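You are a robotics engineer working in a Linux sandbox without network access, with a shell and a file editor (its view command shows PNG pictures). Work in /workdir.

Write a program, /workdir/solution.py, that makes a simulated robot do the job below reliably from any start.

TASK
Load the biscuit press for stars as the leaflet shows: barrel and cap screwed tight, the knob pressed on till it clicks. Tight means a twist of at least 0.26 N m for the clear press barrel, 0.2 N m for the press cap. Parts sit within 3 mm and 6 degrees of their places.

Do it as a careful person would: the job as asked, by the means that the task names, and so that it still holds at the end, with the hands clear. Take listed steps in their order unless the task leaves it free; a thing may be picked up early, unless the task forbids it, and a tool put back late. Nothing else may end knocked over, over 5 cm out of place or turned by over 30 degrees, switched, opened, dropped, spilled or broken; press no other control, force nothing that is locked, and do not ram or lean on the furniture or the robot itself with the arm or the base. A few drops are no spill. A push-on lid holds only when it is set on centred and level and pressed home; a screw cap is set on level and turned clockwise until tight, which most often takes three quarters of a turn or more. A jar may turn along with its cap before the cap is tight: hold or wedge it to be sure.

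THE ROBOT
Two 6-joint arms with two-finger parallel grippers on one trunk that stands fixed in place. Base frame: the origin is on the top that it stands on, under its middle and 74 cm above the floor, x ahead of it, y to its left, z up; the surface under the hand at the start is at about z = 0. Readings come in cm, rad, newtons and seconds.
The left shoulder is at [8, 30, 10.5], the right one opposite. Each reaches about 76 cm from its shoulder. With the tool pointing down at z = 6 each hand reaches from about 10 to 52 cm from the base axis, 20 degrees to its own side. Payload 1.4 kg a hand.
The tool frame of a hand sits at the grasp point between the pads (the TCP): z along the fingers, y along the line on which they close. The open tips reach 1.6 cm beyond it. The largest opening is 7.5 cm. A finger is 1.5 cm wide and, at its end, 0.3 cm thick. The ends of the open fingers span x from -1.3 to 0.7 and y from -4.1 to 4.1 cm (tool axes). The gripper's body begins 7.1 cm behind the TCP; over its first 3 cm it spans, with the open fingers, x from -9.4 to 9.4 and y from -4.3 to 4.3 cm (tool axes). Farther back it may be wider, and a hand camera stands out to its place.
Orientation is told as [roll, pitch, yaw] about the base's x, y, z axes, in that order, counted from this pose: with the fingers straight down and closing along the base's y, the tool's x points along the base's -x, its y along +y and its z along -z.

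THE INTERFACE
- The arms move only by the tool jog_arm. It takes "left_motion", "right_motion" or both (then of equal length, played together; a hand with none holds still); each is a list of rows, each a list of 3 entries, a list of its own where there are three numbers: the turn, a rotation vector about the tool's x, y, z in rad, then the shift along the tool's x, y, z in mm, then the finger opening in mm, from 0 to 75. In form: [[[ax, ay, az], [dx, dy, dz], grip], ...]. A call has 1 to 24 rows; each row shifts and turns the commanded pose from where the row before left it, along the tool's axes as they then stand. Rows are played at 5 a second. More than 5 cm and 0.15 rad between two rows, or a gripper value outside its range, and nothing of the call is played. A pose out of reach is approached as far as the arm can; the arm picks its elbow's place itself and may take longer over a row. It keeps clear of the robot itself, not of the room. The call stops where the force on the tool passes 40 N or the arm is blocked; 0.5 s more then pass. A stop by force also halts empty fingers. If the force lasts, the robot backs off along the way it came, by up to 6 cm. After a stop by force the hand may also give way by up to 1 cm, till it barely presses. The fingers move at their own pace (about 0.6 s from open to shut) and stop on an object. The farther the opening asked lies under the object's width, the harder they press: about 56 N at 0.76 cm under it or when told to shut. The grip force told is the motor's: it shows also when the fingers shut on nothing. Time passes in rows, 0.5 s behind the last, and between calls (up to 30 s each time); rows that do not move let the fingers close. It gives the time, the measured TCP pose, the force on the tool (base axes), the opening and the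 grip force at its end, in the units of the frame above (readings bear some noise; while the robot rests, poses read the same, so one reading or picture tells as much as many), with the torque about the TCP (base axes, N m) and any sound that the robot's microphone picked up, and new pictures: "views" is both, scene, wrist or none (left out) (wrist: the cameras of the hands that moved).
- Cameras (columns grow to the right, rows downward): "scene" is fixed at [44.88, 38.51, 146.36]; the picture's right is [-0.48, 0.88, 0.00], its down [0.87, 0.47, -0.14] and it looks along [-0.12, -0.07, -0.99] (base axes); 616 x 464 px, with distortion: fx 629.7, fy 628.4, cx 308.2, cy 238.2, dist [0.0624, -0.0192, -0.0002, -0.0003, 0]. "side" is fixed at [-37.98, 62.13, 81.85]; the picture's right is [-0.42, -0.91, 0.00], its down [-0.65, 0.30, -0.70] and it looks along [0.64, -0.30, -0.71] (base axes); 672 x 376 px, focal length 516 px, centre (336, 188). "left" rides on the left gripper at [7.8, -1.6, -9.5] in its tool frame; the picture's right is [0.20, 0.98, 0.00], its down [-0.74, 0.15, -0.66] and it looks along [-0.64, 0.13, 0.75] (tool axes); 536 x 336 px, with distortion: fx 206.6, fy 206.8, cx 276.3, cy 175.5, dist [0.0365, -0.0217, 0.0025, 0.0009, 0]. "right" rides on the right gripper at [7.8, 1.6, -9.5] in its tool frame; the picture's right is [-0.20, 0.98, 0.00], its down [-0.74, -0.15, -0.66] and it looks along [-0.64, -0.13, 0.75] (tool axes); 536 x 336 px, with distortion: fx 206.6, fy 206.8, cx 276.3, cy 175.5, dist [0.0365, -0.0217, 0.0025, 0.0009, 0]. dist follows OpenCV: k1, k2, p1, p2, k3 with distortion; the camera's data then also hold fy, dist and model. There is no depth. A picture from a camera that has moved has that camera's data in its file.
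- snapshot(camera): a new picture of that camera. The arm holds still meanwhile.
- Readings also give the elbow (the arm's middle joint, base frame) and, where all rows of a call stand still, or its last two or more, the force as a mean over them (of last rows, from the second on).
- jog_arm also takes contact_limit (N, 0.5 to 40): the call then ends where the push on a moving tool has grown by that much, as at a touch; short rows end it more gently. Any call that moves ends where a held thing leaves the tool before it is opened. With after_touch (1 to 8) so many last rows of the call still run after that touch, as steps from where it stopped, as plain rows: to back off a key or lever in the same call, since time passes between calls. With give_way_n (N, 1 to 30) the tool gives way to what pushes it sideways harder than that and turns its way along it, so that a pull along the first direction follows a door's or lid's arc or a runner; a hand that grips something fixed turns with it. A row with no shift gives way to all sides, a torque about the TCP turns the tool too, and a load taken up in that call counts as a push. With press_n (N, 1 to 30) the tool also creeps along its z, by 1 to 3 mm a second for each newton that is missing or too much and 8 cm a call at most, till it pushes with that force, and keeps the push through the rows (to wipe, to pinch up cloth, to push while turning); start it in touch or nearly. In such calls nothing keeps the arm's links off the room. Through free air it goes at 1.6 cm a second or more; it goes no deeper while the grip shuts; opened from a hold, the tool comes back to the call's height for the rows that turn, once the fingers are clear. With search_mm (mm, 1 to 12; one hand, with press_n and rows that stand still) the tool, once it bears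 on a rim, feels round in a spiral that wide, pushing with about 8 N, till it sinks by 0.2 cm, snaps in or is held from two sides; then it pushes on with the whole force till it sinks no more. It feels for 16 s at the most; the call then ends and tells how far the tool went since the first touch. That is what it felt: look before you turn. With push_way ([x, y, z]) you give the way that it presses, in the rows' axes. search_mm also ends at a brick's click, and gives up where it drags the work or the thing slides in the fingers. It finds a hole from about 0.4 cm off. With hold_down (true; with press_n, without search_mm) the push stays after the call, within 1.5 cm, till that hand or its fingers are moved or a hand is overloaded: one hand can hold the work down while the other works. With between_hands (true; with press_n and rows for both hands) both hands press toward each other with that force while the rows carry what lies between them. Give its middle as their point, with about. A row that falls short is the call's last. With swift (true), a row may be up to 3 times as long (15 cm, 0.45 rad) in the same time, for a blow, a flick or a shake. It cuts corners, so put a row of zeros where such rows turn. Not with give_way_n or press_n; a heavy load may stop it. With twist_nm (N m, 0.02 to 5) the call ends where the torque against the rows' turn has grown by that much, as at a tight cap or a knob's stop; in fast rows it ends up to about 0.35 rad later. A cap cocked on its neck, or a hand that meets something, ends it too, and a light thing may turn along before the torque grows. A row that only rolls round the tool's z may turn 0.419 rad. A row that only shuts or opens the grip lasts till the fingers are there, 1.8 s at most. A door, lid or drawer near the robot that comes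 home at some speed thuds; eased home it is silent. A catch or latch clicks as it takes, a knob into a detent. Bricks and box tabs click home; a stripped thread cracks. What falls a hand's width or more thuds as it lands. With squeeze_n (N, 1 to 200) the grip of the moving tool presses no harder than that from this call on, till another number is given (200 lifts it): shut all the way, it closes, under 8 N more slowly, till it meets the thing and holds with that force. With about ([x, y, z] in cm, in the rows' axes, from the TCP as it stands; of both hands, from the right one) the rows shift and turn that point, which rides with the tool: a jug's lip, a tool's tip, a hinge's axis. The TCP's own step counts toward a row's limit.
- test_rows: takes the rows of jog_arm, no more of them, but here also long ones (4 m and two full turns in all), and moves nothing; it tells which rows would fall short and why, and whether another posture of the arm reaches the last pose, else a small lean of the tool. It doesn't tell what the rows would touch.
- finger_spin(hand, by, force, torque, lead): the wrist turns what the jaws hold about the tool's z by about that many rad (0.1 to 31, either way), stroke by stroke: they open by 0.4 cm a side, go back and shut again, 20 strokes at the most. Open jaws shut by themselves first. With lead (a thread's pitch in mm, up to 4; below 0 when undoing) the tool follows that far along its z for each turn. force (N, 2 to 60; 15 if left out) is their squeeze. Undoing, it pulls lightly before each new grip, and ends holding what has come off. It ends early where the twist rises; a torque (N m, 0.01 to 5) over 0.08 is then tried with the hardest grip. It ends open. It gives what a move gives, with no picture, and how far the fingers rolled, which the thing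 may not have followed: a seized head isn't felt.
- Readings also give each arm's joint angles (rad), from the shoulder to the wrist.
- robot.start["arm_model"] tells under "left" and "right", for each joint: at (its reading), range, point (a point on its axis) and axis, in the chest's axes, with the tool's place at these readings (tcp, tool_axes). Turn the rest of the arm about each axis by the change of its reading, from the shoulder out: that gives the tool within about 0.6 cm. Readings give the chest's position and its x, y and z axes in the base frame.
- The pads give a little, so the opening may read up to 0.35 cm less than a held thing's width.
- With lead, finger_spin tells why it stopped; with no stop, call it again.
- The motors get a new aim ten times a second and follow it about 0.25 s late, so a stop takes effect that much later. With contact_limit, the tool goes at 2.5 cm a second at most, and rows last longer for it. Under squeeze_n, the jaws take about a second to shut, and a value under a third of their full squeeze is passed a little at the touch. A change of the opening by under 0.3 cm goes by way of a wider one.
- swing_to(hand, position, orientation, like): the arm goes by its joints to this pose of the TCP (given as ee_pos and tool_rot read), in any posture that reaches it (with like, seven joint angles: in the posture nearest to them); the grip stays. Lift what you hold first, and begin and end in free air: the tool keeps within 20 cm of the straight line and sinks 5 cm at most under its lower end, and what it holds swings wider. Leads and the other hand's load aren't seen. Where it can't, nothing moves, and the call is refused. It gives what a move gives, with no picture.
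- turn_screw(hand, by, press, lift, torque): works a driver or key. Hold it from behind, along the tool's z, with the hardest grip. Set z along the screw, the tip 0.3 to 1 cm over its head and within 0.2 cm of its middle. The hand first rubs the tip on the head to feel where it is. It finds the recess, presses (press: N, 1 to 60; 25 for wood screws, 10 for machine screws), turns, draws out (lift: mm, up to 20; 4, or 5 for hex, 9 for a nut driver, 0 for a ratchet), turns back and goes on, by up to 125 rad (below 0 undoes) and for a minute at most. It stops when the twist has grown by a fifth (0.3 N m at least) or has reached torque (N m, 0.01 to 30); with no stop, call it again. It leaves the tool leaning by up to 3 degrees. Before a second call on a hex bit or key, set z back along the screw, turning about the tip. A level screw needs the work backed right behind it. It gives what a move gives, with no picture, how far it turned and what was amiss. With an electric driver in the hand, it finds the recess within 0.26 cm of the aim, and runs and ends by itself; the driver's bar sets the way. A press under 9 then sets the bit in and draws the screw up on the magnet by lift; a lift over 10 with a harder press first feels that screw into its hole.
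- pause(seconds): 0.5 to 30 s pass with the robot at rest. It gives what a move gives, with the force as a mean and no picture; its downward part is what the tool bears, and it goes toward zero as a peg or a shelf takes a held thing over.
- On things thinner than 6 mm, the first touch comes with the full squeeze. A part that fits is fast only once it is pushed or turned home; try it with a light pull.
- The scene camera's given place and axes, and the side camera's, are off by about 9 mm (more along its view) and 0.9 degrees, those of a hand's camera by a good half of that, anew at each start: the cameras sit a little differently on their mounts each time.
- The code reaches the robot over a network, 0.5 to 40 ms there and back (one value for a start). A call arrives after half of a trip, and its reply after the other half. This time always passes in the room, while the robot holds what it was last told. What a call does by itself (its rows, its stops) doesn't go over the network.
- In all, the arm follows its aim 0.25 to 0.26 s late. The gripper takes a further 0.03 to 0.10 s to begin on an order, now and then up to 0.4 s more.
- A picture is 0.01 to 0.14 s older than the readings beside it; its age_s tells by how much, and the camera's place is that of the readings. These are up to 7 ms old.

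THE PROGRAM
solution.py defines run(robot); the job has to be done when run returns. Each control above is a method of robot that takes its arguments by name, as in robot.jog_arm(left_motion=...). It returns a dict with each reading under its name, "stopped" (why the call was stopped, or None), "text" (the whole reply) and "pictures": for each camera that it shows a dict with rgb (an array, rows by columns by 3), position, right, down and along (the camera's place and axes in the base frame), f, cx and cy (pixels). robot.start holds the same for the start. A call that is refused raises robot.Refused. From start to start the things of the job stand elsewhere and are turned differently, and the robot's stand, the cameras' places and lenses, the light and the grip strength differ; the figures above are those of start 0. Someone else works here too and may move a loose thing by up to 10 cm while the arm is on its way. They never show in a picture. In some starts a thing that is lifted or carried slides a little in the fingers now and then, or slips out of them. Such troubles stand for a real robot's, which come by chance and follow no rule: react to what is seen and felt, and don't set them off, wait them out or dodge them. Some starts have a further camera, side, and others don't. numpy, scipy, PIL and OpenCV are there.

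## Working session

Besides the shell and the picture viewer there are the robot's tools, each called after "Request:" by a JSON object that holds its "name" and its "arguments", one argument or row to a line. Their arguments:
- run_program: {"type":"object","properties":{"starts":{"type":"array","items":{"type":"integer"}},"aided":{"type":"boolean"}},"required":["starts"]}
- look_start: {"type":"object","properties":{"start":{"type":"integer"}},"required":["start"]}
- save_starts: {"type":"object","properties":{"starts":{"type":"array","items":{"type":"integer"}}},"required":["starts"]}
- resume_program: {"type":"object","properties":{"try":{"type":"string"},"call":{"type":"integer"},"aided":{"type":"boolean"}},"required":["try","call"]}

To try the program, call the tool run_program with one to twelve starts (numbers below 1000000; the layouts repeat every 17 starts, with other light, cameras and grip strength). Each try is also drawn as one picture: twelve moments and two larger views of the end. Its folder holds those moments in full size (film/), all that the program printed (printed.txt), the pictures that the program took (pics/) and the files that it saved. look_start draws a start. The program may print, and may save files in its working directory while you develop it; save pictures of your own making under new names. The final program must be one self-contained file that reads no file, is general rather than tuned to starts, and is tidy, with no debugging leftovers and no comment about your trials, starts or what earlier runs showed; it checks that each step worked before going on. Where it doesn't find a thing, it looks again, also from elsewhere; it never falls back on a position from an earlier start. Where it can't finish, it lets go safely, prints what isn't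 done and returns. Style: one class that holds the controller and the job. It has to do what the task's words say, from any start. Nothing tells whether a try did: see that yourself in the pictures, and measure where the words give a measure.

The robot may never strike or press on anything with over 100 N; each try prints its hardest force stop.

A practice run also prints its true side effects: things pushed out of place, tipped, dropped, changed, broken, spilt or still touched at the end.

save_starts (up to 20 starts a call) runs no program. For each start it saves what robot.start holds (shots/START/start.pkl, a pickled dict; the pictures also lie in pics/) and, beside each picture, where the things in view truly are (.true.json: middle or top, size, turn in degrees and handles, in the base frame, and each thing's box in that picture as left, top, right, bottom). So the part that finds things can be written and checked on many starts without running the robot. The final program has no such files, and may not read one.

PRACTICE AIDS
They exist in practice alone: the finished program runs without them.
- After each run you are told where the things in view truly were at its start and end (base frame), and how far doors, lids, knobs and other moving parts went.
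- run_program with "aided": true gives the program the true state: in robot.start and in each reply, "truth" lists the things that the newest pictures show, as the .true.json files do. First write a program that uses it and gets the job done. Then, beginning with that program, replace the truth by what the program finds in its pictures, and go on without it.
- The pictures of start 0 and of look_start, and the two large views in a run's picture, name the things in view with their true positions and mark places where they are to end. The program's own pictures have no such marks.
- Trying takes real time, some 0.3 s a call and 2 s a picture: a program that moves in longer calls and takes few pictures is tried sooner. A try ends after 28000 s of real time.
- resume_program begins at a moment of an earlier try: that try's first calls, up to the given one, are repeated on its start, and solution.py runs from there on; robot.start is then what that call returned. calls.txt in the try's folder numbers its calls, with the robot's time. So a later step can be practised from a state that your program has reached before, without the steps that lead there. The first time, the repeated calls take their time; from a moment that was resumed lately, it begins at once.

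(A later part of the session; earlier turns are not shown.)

View /workdir/out/m0.png

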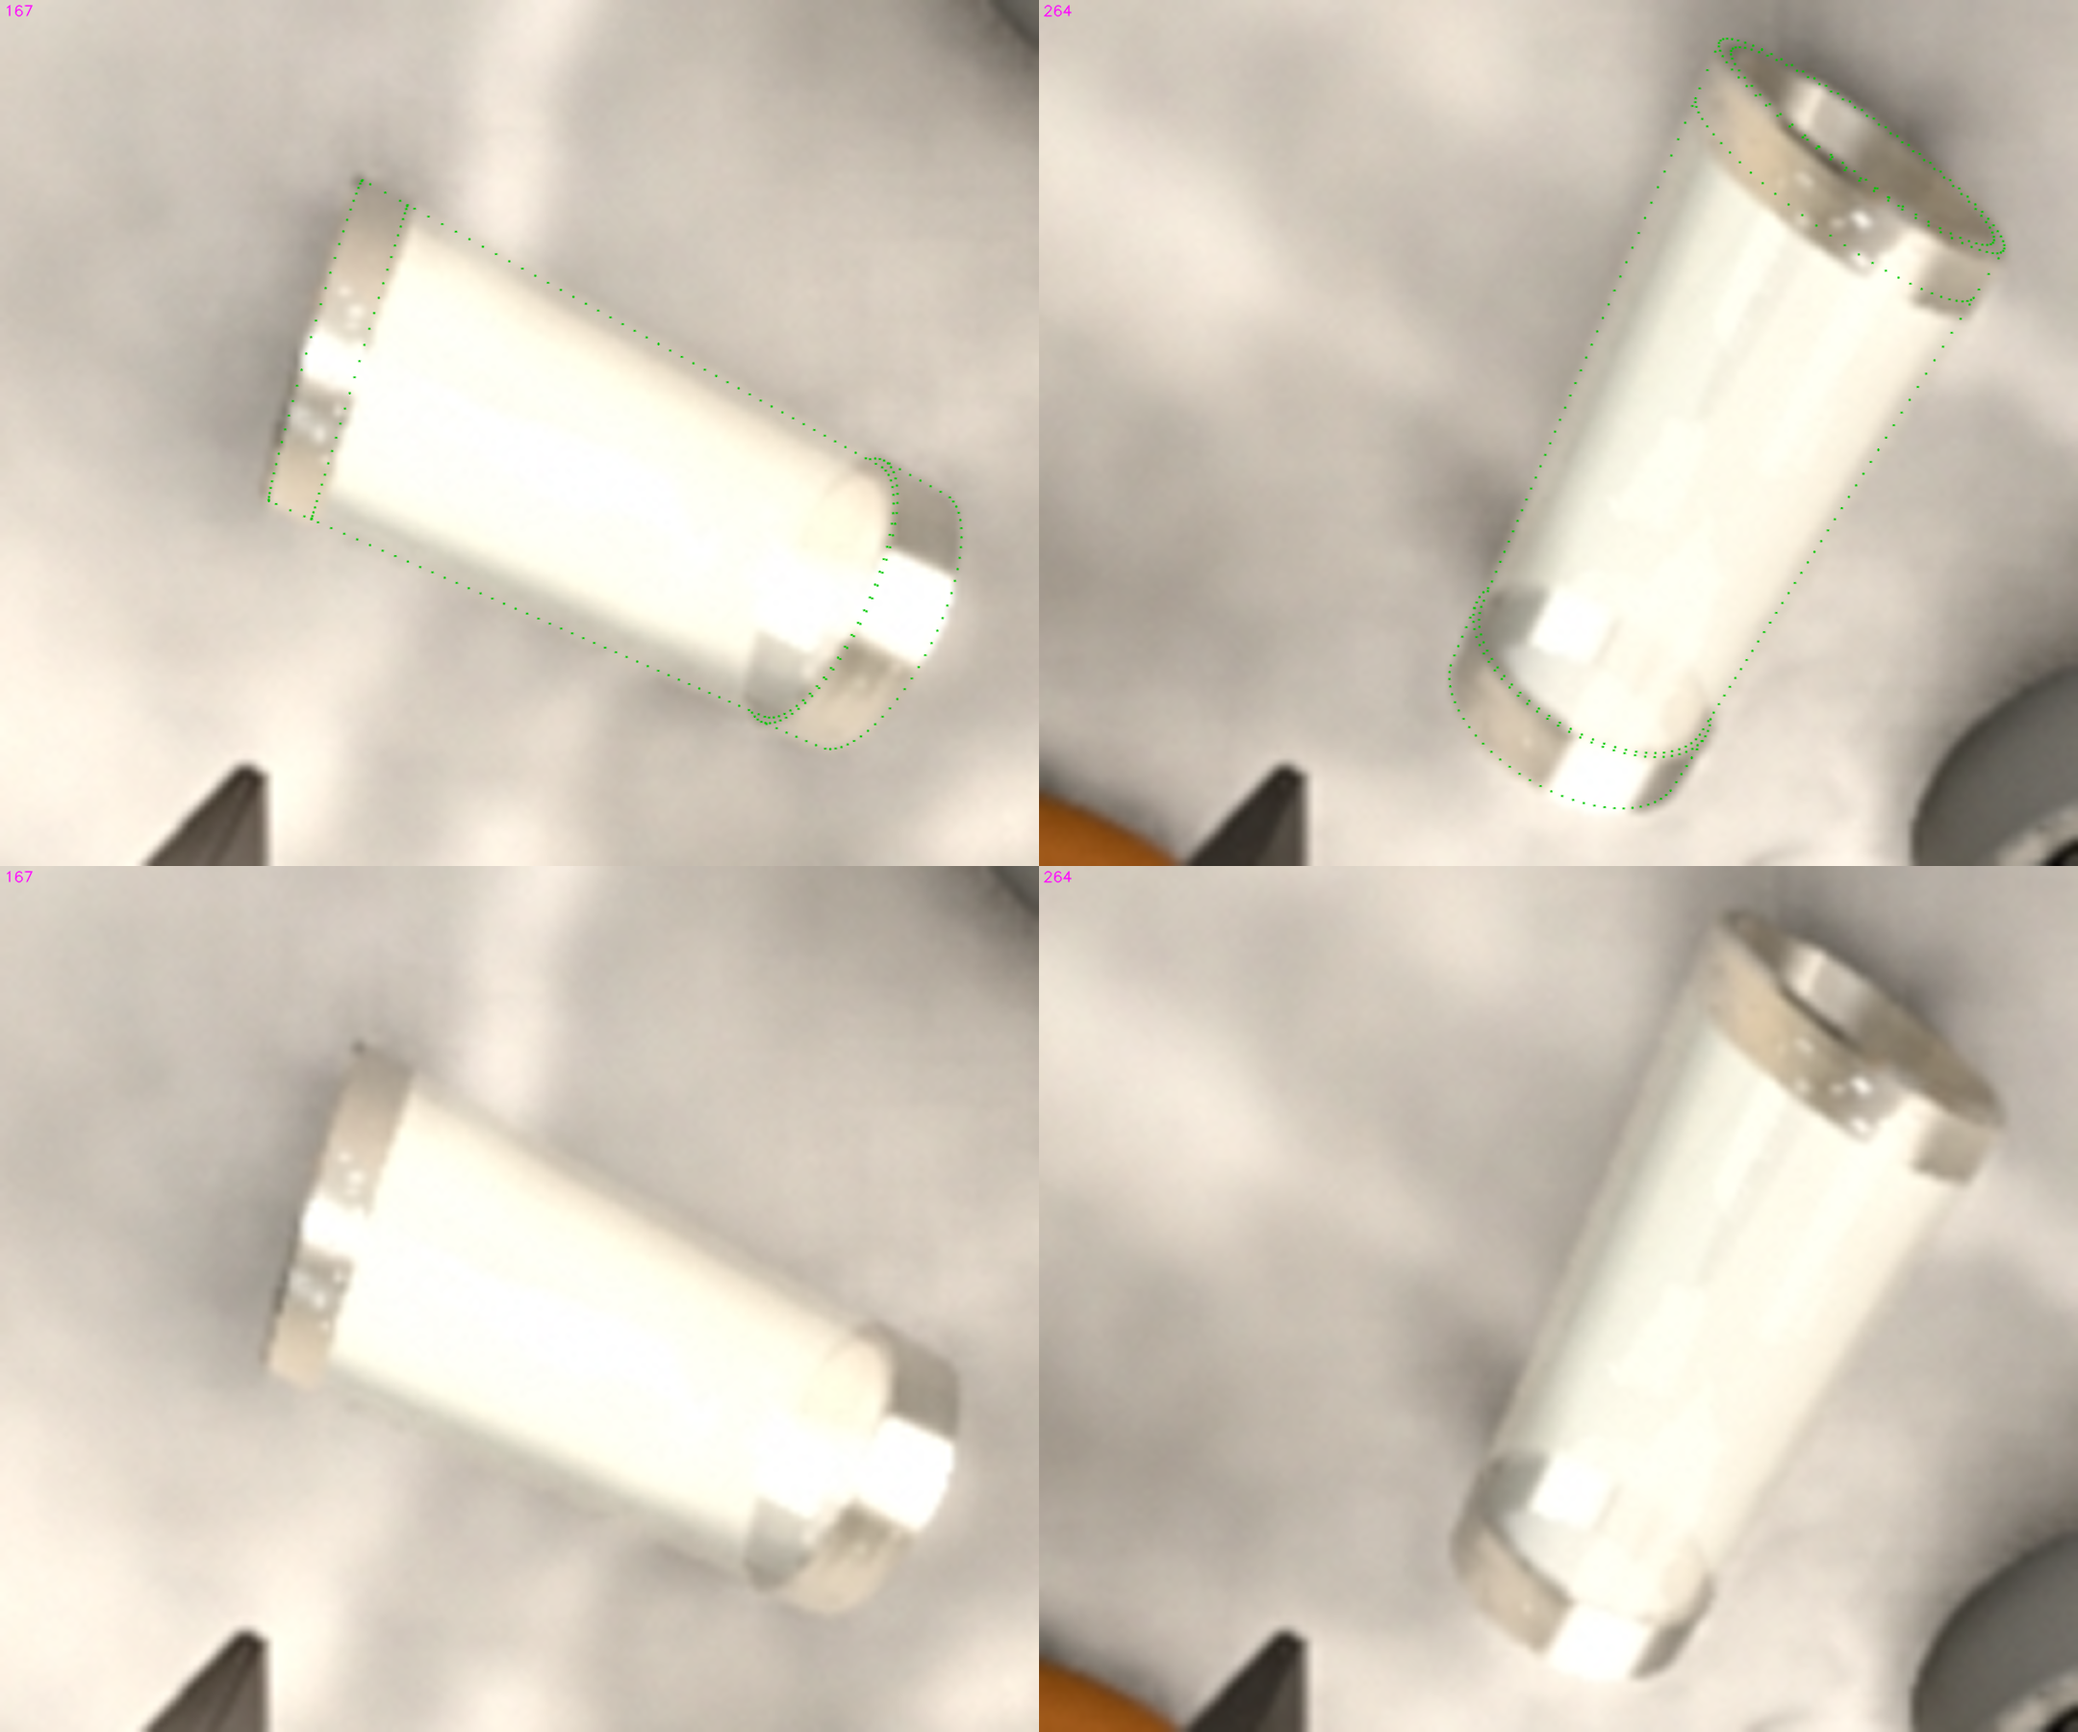

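View /workdir/out/m1.png

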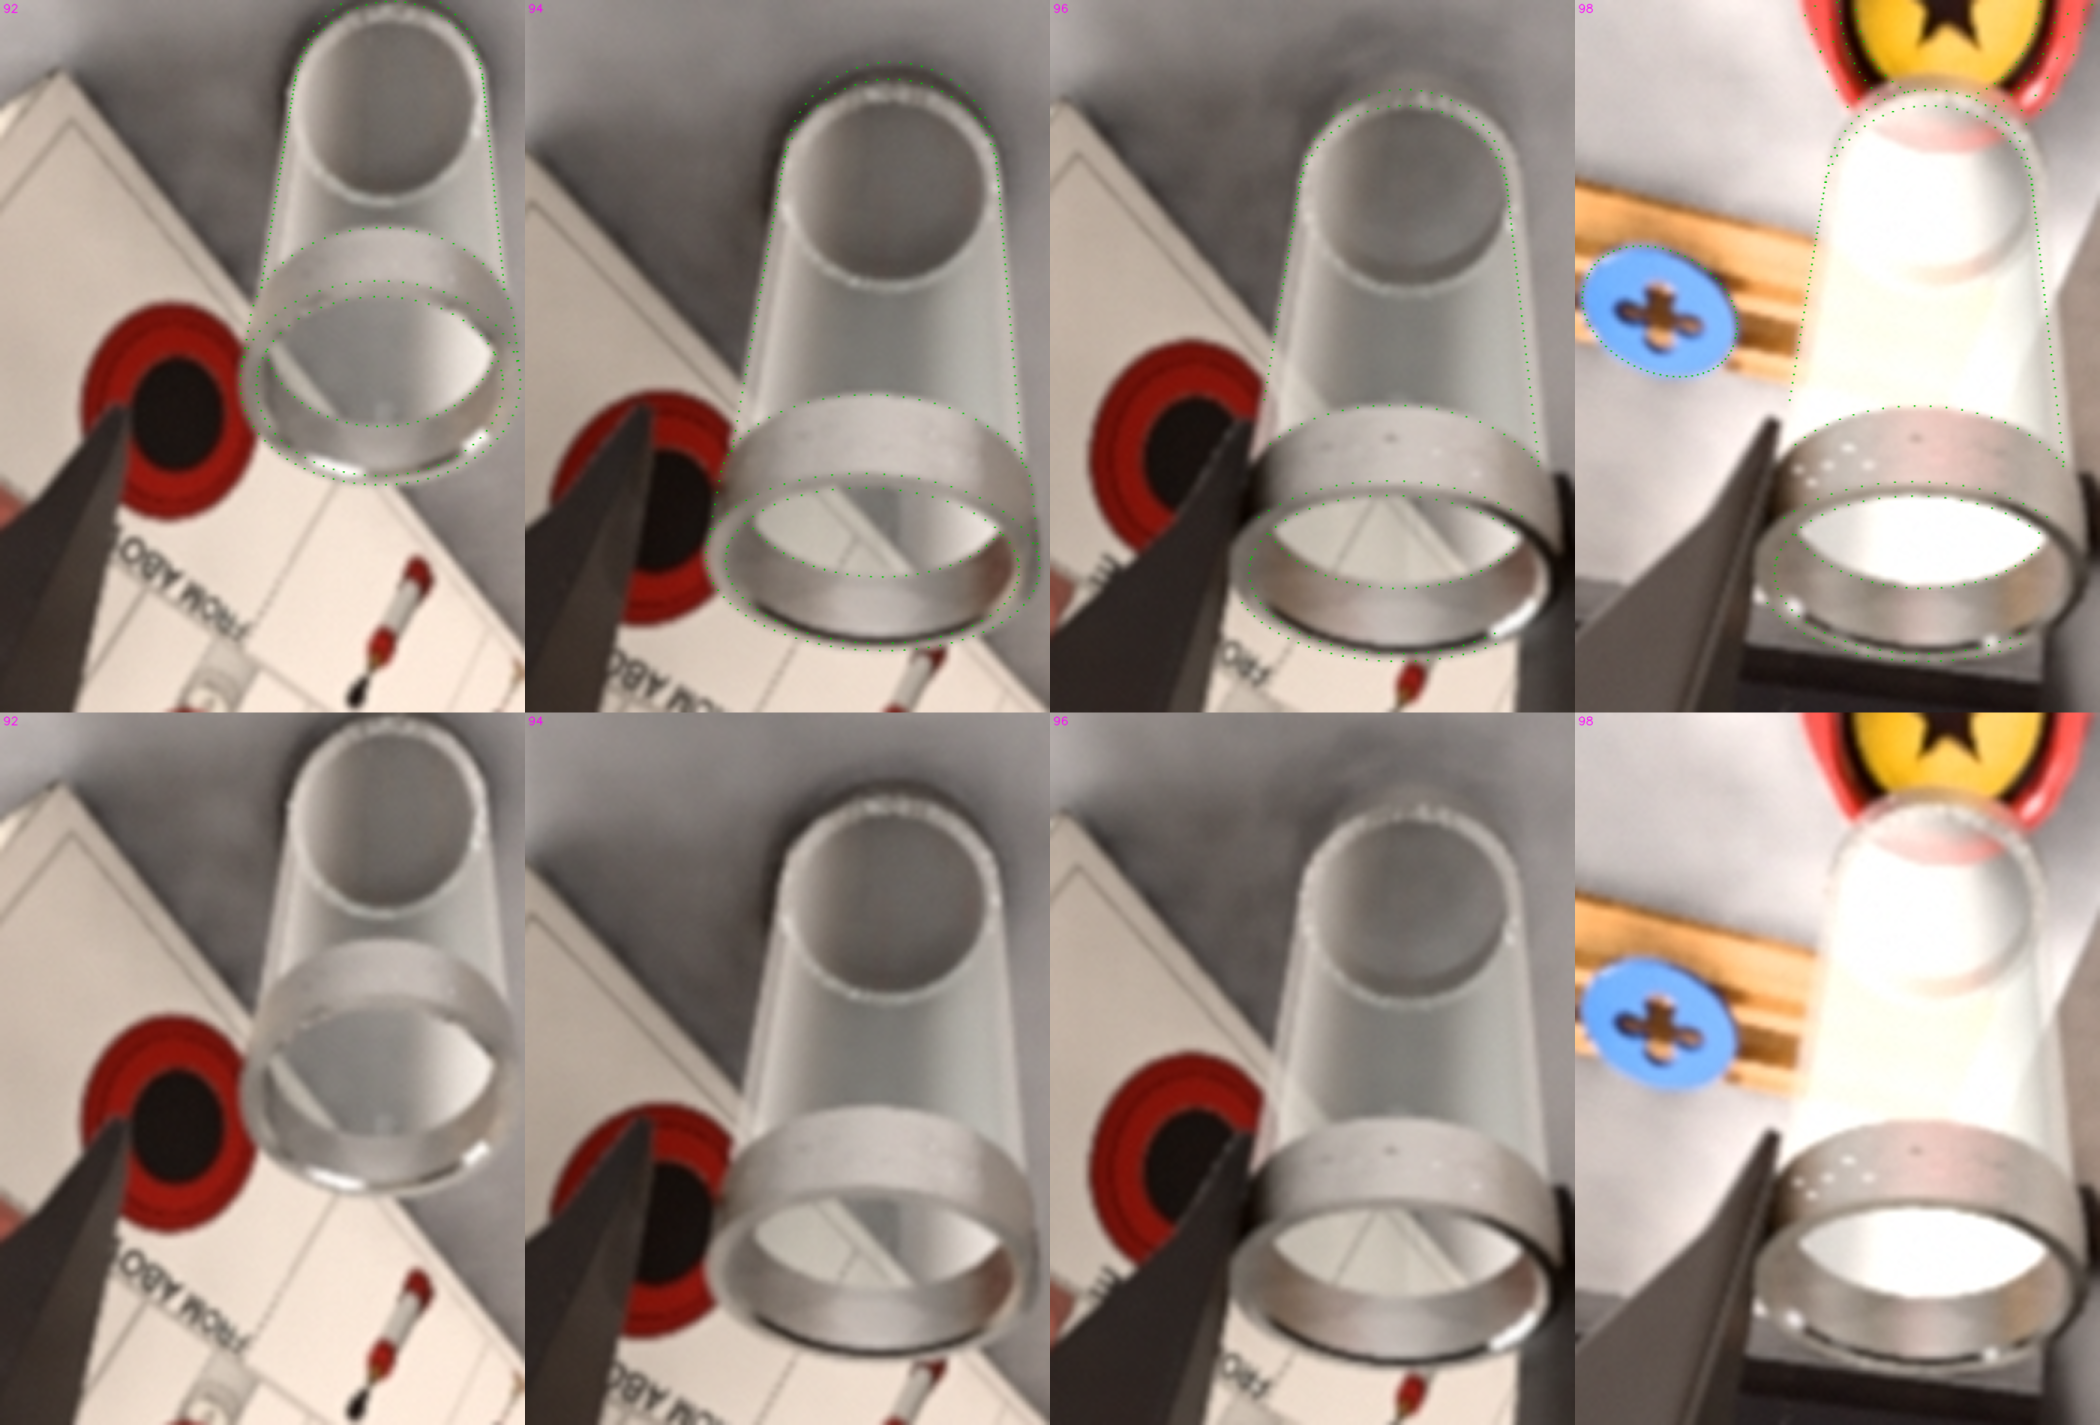

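```bash
cd /workdir; ls; wc -l src/*; cat src/a_head.py; cat build.sh; cat exp8.py
```

```text
build.sh
exp1.py
exp2.py
exp3.py
exp4.py
exp5.py
exp6.py
exp7.py
exp8.py
exp9.py
expr.py
out
par.sh
pics
res.sh
runs
shots
solution.py
src
start0
tools
  251 src/a_head.py
  427 src/b_vision.py
  237 src/c_motion.py
  524 src/d_skills.py
  163 src/e_job.py
 1602 total
"""Load the biscuit press for stars with the left arm, guided by its hand camera.

Every part is a body of revolution. Its outline is matched in the hand camera's pictures, and one Kalman
filter estimates from those matches both where the parts are and how the arm's readings differ from its true
pose. Lengths are in cm, angles in rad, poses are 4 x 4 matrices in the base frame.
"""
from types import SimpleNamespace as Record

import cv2
import numpy as np
from scipy.spatial.transform import Rotation

DEG = np.pi / 180
X, Y, Z = np.eye(3)
DOWN = np.diag([-1.0, 1.0, -1.0])           # tool axes with the fingers straight down
JOINTS = [0, 1, 3, 4, 5, 6]                 # the third of the seven listed joints is fixed
FRICTION = np.array([5, 7.5, 8, 5, 5, 5]) * 1e-3    # how far each joint trails its command
STIFFNESS = np.array([80, 80, 80, 10, 10, 10]) * 100     # N cm for each rad that a joint is held off its aim
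STRAIGHTEST = 0.5                           # the least bend of the elbow that the arm can be relied on to hold
ELBOW_DROP = (0.4, 0.7, 1.1, 1.6), (6.2, 3.7, 2.2, 0)   # at these bends its housing hangs so far below the model's
LASH = np.array([1.6, 0, 0, 0, 1.4, 0]) * 1e-3      # and how far its link trails the joint

# Half sections (radius, height), outer side going up. A third entry marks a rounded corner.
DISC = [[(0, 0), (2.44, 0), (2.44, 0.38, 1), (0, 0.38)]]
PARTS = {
    'foot': ('red', [[(2.65, 0), (3.69, 0), (3.69, 0.47), (2.99, 0.47), (2.99, 3.2), (2.65, 3.2), (2.65, 1.6),
                      (1.87, 1.6), (1.87, 1.3), (2.65, 1.3)]]),
    'star disc': ('yellow', DISC),
    'ring': ('black', [[(2.14, 0, 1), (2.49, 0, 1), (2.49, 0.32, 1), (2.14, 0.32, 1)]]),
    'barrel': ('clear', [[(2.26, 0), (2.45, 0), (2.45, 0.7), (2.45, 9.6), (2.56, 9.6), (2.56, 11), (2.26, 11), (2.26, 9.6),
                          (2.26, 0.7)]]),
    'dough': ('yellow', [[(0, 0), (1.82, 0, 1), (2.05, 0.3, 1), (2.05, 8.7, 1), (1.82, 9, 1), (0, 9)]]),
    'plunger': ('white', [[(0, 0), (2.13, 0), (2.13, 1.1), (0.49, 1.1, 1), (0.49, 9.78, 1), (0.4, 9.87), (0, 9.87)]]),
    'cap': ('red', [[(0.58, 0), (2.99, 0), (2.99, 1.7), (1.2, 1.7), (1.2, 2.75), (0.58, 2.75)]]),
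    'sleeve': ('yellow', [[(0.6, 0), (1, 0), (1, 2.17), (0.6, 2.17)]]),
    'knob': ('black', [[(0, 0), (1.26, 0), (1.26, 1.98, 1), (1.97, 1.98, 1), (1.97, 2.82, 1), (1.8, 3.07, 1),
                        (1.1, 3.3, 1), (0, 3.4)]]),
    'ribbon disc': ('green', DISC),
    'clover disc': ('blue', DISC),
}

# One finger, with y counted from its inner face: the edges that the camera sees, and its bulk.
FINGER_EDGES = [((0.68, 2.2, -4.76), (0.68, 0.76, -1.33), 16), ((0.67, 0.71, -1.13), (0.66, 0.28, 1.33), 10),
                ((0.65, 0.25, 1.49), (0.53, 0.04, 1.57), 3), ((-1.44, 0.02, 0.47), (-3.8, 0.16, -2.13), 12)]
FINGER_BULK = [(0.7, 0, 1.6), (0.7, 0.3, 1.6), (-0.9, 0, 1.4), (0.7, 2.4, -5.2), (0.7, 2.6, -7.4), (0.7, 0, -7.4),
               (-4.8, 0, -3), (-6, 2.4, -5.2)]

# The filter's state: errors of the arm and of the camera's mount, then six numbers for each part.
OFFSET, PLAY, SAG, STAND, WRIST, MOUNT = (slice(a, b) for a, b in
                                          ((0, 6), (6, 12), (12, 18), (18, 24), (24, 30), (30, 36)))
ARM_SPREAD = np.r_[np.array([0.8, 1, 1, 3, 2, 2]) * DEG, [0.1 * DEG] * 6, 0, [0.4 * DEG] * 3, 0, 0,
                   2, 2, 1, 0.5 * DEG, 1 * DEG, 0, [0.2] * 3, [0.5 * DEG] * 3, [0.55] * 3, [0.5 * DEG] * 3]
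SEEN, SURE = 0.25, 0.42                     # the evidence that bears out an expected part, and a new find
FAR = 60                                    # the farthest that a part is looked for from
CELL = 12                                   # places of the table's grid, each way, that share one outline
TABLE = np.stack(np.meshgrid(np.arange(20 * CELL) * 0.4 - 18, np.arange(12 * CELL) * 0.4 - 12, 0, indexing='ij'), -1)[:, :, 0]
REST = 1.8                                  # the height of the rest that the discs lie on

# Spheres (x, y, z, radius) that cover a finger, and the rest of the hand with its camera.
FINGER_SPHERES = np.array([(x, size, z, size) for z, far, size in
                           ((1.4, -0.9, 0.18), (0.5, -1.5, 0.24), (-0.8, -2.6, 0.35), (-2.3, -4, 0.6), (-4, -5.5, 1),
                            (-5.8, -7, 1.3)) for x in np.linspace(0.7 - size, far + size, 3)])
HAND_SPHERES = np.array([(x, y, -8.6, 1.6) for x in (-0.6, -3.1, -5.6, -8) for y in (-4.6, -2.3, 0, 2.3, 4.6)] +
                        [(-4.4, 0, -12, 3.6), (-4.4, 0, -16.5, 4), (8.2, -0.8, -10, 3), (5, -0.8, -12.5, 1.3),
                         (2, -0.8, -14, 1.3)])
# The hand as the robot itself takes it when it keeps clear of its own arm: wide open.
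OPEN_HAND = np.vstack([(FINGER_SPHERES + [0, 3.75, 0, 0]) * [1, side, 1, 1] for side in (1, -1)] +
                      [HAND_SPHERES[:20], (8.5, -2, -14.7, 1.9)])

# How each part is gripped: the height of the pads on it, its width there, the squeeze and the tool's best tilts.
PAD = np.array([-0.2, 0, 0.6])
TIPS = np.array([[-0.9, 0, 1.6], [0.7, 0, 1.6]])
GRIPS = {'foot': (2.4, 5.95, 30, (10, 20, 30)), 'star disc': (0.85, 4.85, 25, (0, 8, 16)),
         'ring': (0.85, 4.9, 25, (0, 8, 16)), 'barrel': (9.9, 5.1, 60, (16, 20, 24)),
         'dough': (8.3, 3.68, 15, (22, 26, 30, 34, 38)), 'plunger': (6.8, 0.95, 45, (22, 26, 30)),
         'cap': (1.5, 5.95, 60, (18, 21, 24, 27)), 'sleeve': (1.7, 1.95, 30, (21, 24, 27, 30)),
         'knob': (2.6, 3.9, 60, (22, 26, 30))}
# Where each part belongs: the height of its lower end over the foot's.
SEATS = {'star disc': 1.6, 'ring': 2.0, 'barrel': 2.4, 'dough': 2.0, 'plunger': 11.0, 'cap': 12.2, 'sleeve': 15.0,
         'knob': 19.3}
TURNS, PITCH = 3, 0.2                       # of both threads
TIGHT = 0.55                                # N m: what either thread needs, and as much again for friction
# Where the left hand holds the press for the right one, and the right arm's way up between wall and leaflet.
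MEETING = (32, 17.3, 20.2, -22 * DEG, -24 * DEG, 0)
RISING = np.array([(-0.11, 0.45, 1.28, 1.43, 1.57, 0), (-0.13, -0.25, 1.35, 1.35, 1.57, 0)])
WAITING = np.array([0, -0.2, 1.55, 0.2, 1.55, -0.45])
# Ways across the table: direct, or at some shares of the way with the arm raised or folded.
RAISED, FOLDED = (0.2, 1.2, 0.8, 1.57), (-0.7, 1.6, 1.3, 1.57)
DETOURS = [((), RAISED), ((0.5,), RAISED), ((0.1,), RAISED), ((0.9,), RAISED), ((0.1, 0.9), FOLDED), ((0, 1), FOLDED)]
HEADINGS = np.arange(-180, 180, 6) * DEG
# Where the hand looks from: distance and bearing from the arm's base, outward tilt and roll.
SURVEY = [(44, -10, 14, -30), (36, -30, 7, -60), (44, -20, 14, 30), (44, -8, 14, 45), (36, 0, 7, 90), (28, 10, 7, 90),
          (30, 5, 7, 0), (16, 30, 7, 0), (16, 5, 7, 40), (24, -20, 7, -20), (16, -25, 7, -30), (22, -45, 7, 10),
          (16, -50, 7, 60), (16, -70, 7, 30), (16, -72, 7, 90)]
STANDING = np.array([1, 1, 0.02, 0, 0, 0])  # the ways in which a standing part can be off
SLIDING = np.array([0.35, 0.02, 0.35, DEG, 7 * DEG, DEG])       # and one that slides between the pads


class Failed(Exception):
    """A step did not work."""


class Missing(Failed):
    """A part was looked for everywhere."""


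def norm(v):
    return np.linalg.norm(v, axis=-1)


def unit(v):
    return v / (norm(v)[..., None] + 1e-12)


def turn(vector):
    """Rotation matrices of rotation vectors."""
    vector = np.asarray(vector, float)
    k = np.cross(np.eye(3), vector[..., None, :])
    angle = norm(vector)[..., None, None] / np.pi
    return np.eye(3) + np.sinc(angle) * k + np.sinc(angle / 2) ** 2 / 2 * k @ k


def pose(position=(0, 0, 0), axes=np.eye(3)):
    out = np.zeros(np.broadcast_shapes(np.shape(position)[:-1], np.shape(axes)[:-2]) + (4, 4))
    out[..., :3, :3], out[..., :3, 3], out[..., 3, 3] = axes, position, 1
    return out


def nudge(six):
    """The pose of a shift and a rotation vector."""
    return pose(six[..., :3], turn(six[..., 3:]))


def change(a, b):
    """The shift and rotation vector from pose a to pose b, in their common frame."""
    r = b[..., :3, :3] @ np.swapaxes(a[..., :3, :3], -1, -2)
    spin = Rotation.from_matrix(r.reshape(-1, 3, 3)).as_rotvec().reshape(r.shape[:-1])
    return np.concatenate([b[..., :3, 3] - a[..., :3, 3], spin], -1)


def apply(frame, points):
    """Points (n x 3) of a frame, or of each of a stack of frames, in the frame's parent."""
    return points @ np.swapaxes(frame[..., :3, :3], -1, -2) + frame[..., None, :3, 3]


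def revolve(radius, height, angle):
    return np.stack(np.broadcast_arrays(radius * np.cos(angle), radius * np.sin(angle), height), -1)


def sample(image, pixels):
    """Values of an image at rows of sub-pixel places."""
    flat = pixels.reshape(-1, pixels.shape[-2], 2).astype(np.float32)
    blocks = [cv2.remap(image, flat[i:i + 30000], None, cv2.INTER_LINEAR, borderMode=cv2.BORDER_REPLICATE)
              for i in range(0, len(flat), 30000)]
    return np.concatenate(blocks).reshape(*pixels.shape[:-1], -1)


inverse = np.linalg.inv


class BiscuitPress:
    """The controller of the left arm and the job that it does."""

    def __init__(self, robot, side='left'):
        self.robot, self.side = robot, side
        start = robot.start
        model, chest = start['arm_model'][side], np.array(start['chest position'])
        self.home = np.array(model['at'])[JOINTS]
        self.limits = np.array(model['range'])[JOINTS]
        self.limits[2, 0] = STRAIGHTEST
        self.pivots = np.array(model['point'])[JOINTS] + chest
        self.axes = unit(np.array(model['axis'])[JOINTS])
        self.home_tool = pose(model['tcp'] + chest, Rotation.from_matrix(np.transpose(model['tool_axes'])).as_matrix())
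        self.base = self.pivots[0] * [1, 1, 0]

        self.parts = {name: self.make_part(name, slot) for slot, name in enumerate(PARTS)}
        spread = np.r_[ARM_SPREAD, np.zeros(6 * len(PARTS))]
        self.state, self.covariance = np.zeros(len(spread)), np.diag(spread ** 2)
        self.joints = np.array(start[side + '_joint angles'])[JOINTS]
        self.lash = np.zeros(6)
        self.read(start)
        self.aim, self.bias, self.opening, self.push = self.joints, np.zeros(6), 7.5, 0
        # At the start the fingertips are where they are read, give or take little.
        tools = self.tool(self.joints, 1e-5 * np.eye(len(spread) + 1, len(spread), -1))
        rates = (tools[1:, :3, 3] - tools[0, :3, 3]) / 1e-5
        self.covariance = self.fuse(rates @ rates.T / 0.2 ** 2, self.state, self.state)[1]

        lens = start['pictures'][side]
        self.focal, self.centre = np.array([lens['f'], lens.get('fy', lens['f'])]), np.array([lens['cx'], lens['cy']])
        self.distortion = lens.get('dist', [0] * 5)
        axes = Rotation.from_matrix(np.transpose([lens['right'], lens['down'], lens['along']])).as_matrix()
        self.mount = inverse(self.reading(self.joints)) @ pose(lens['position'], axes)
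        self.view = self.held = self.busy = None
        self.leaflet = self.rest = None
        self.surveying, self.retreat, self.clicked = True, [], False
        self.other = type(self)(robot, 'right') if side == 'left' else None

    # ------------------------------------------------------------------ the arm's geometry

    def links(self, joints):
        """How far each link has moved from its place in the arm model."""
        spin = turn(self.axes * (joints - self.home)[..., None])
        steps = pose(self.pivots - (spin @ self.pivots[..., None])[..., 0], spin)
        for j in range(1, 6):
            steps[..., j, :, :] = steps[..., j - 1, :, :] @ steps[..., j, :, :]
        return steps

    def reading(self, joints):
        """The tool's pose as the robot reads it at these joint angles."""
        return self.links(joints)[..., 5, :, :] @ self.home_tool

    def skeleton(self, joints):
        """A point on each joint's axis, and the axes."""
        links = self.links(joints)
        return apply(links, self.pivots[:, None])[..., 0, :], (links[..., :3, :3] @ self.axes[..., None])[..., 0]

    def tool(self, joints=None, state=None):
        """The tool's true pose at these joint readings."""
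        joints = self.joints if joints is None else joints
        state = self.state if state is None else state
        points, axes = self.skeleton(joints)
        weight = apply(self.reading(joints), np.array([[-4.4, 0, -12]]))
        load = (np.cross(weight - points, -Z) * axes).sum(-1) / 20 - [0, 1.3, 1, 0, 0, 0]
        bent = joints + state[..., OFFSET] + state[..., PLAY] + state[..., SAG] * load
        stand = pose(self.base) @ nudge(state[..., STAND]) @ pose(-self.base)
        return stand @ self.reading(bent) @ nudge(state[..., WRIST])

    def camera(self, joints, state=None):
        state = self.state if state is None else state
        return self.tool(joints, state) @ self.mount @ nudge(state[..., MOUNT])

    def solve(self, goal, guess=None):
        """Joint readings that put the tool truly at the goals, and how far they stay from the joints' ends."""
        if guess is None:
            wrist = apply(goal, np.array([[-4.4, 0, -16.0]]))[..., 0, :] - self.base
            guess = np.zeros(goal.shape[:-2] + (6,)) + [0, 0.1, 1.5, 1.2, np.pi / 2, 0]
            guess[..., 0] = -np.arctan2(wrist[..., 1], wrist[..., 0])
            guess[..., 5] = (change(self.reading(guess), goal)[..., 3:] * self.axes[5]).sum(-1)
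        joints, scale = np.zeros(goal.shape[:-2] + (6,)) + guess, np.array([0.05, 0.05, 0.05, 1, 1, 1])
        for _ in range(20):
            tool, (points, axes) = self.tool(joints), self.skeleton(joints)
            miss = change(tool, goal) * scale
            if np.abs(miss).max() < 1e-4:
                break
            rates = np.concatenate([np.cross(axes, tool[..., None, :3, 3] - points), axes], -1) * scale
            step = np.linalg.solve(rates @ np.swapaxes(rates, -1, -2) + 1e-4 * np.eye(6), rates @ miss[..., None])[..., 0]
            joints = joints + step / np.maximum(1, np.abs(step).max(-1, keepdims=True) / 0.5)
        joints = (joints + np.pi) % (2 * np.pi) - np.pi
        room = np.minimum(joints - self.limits[:, 0], self.limits[:, 1] - joints).min(-1)
        return joints, np.where(np.abs(miss).max(-1) < 2e-3, room, -1.0)

#!/bin/bash
cd /workdir; cat src/[a-z]_*.py tools/shim.py $1 > solution.py; python3 -m pyflakes solution.py 2>/dev/null | head; python3 -c "import ast;ast.parse(open('solution.py').read())"
SEED=False
def experiment(d):
    d.work()
```

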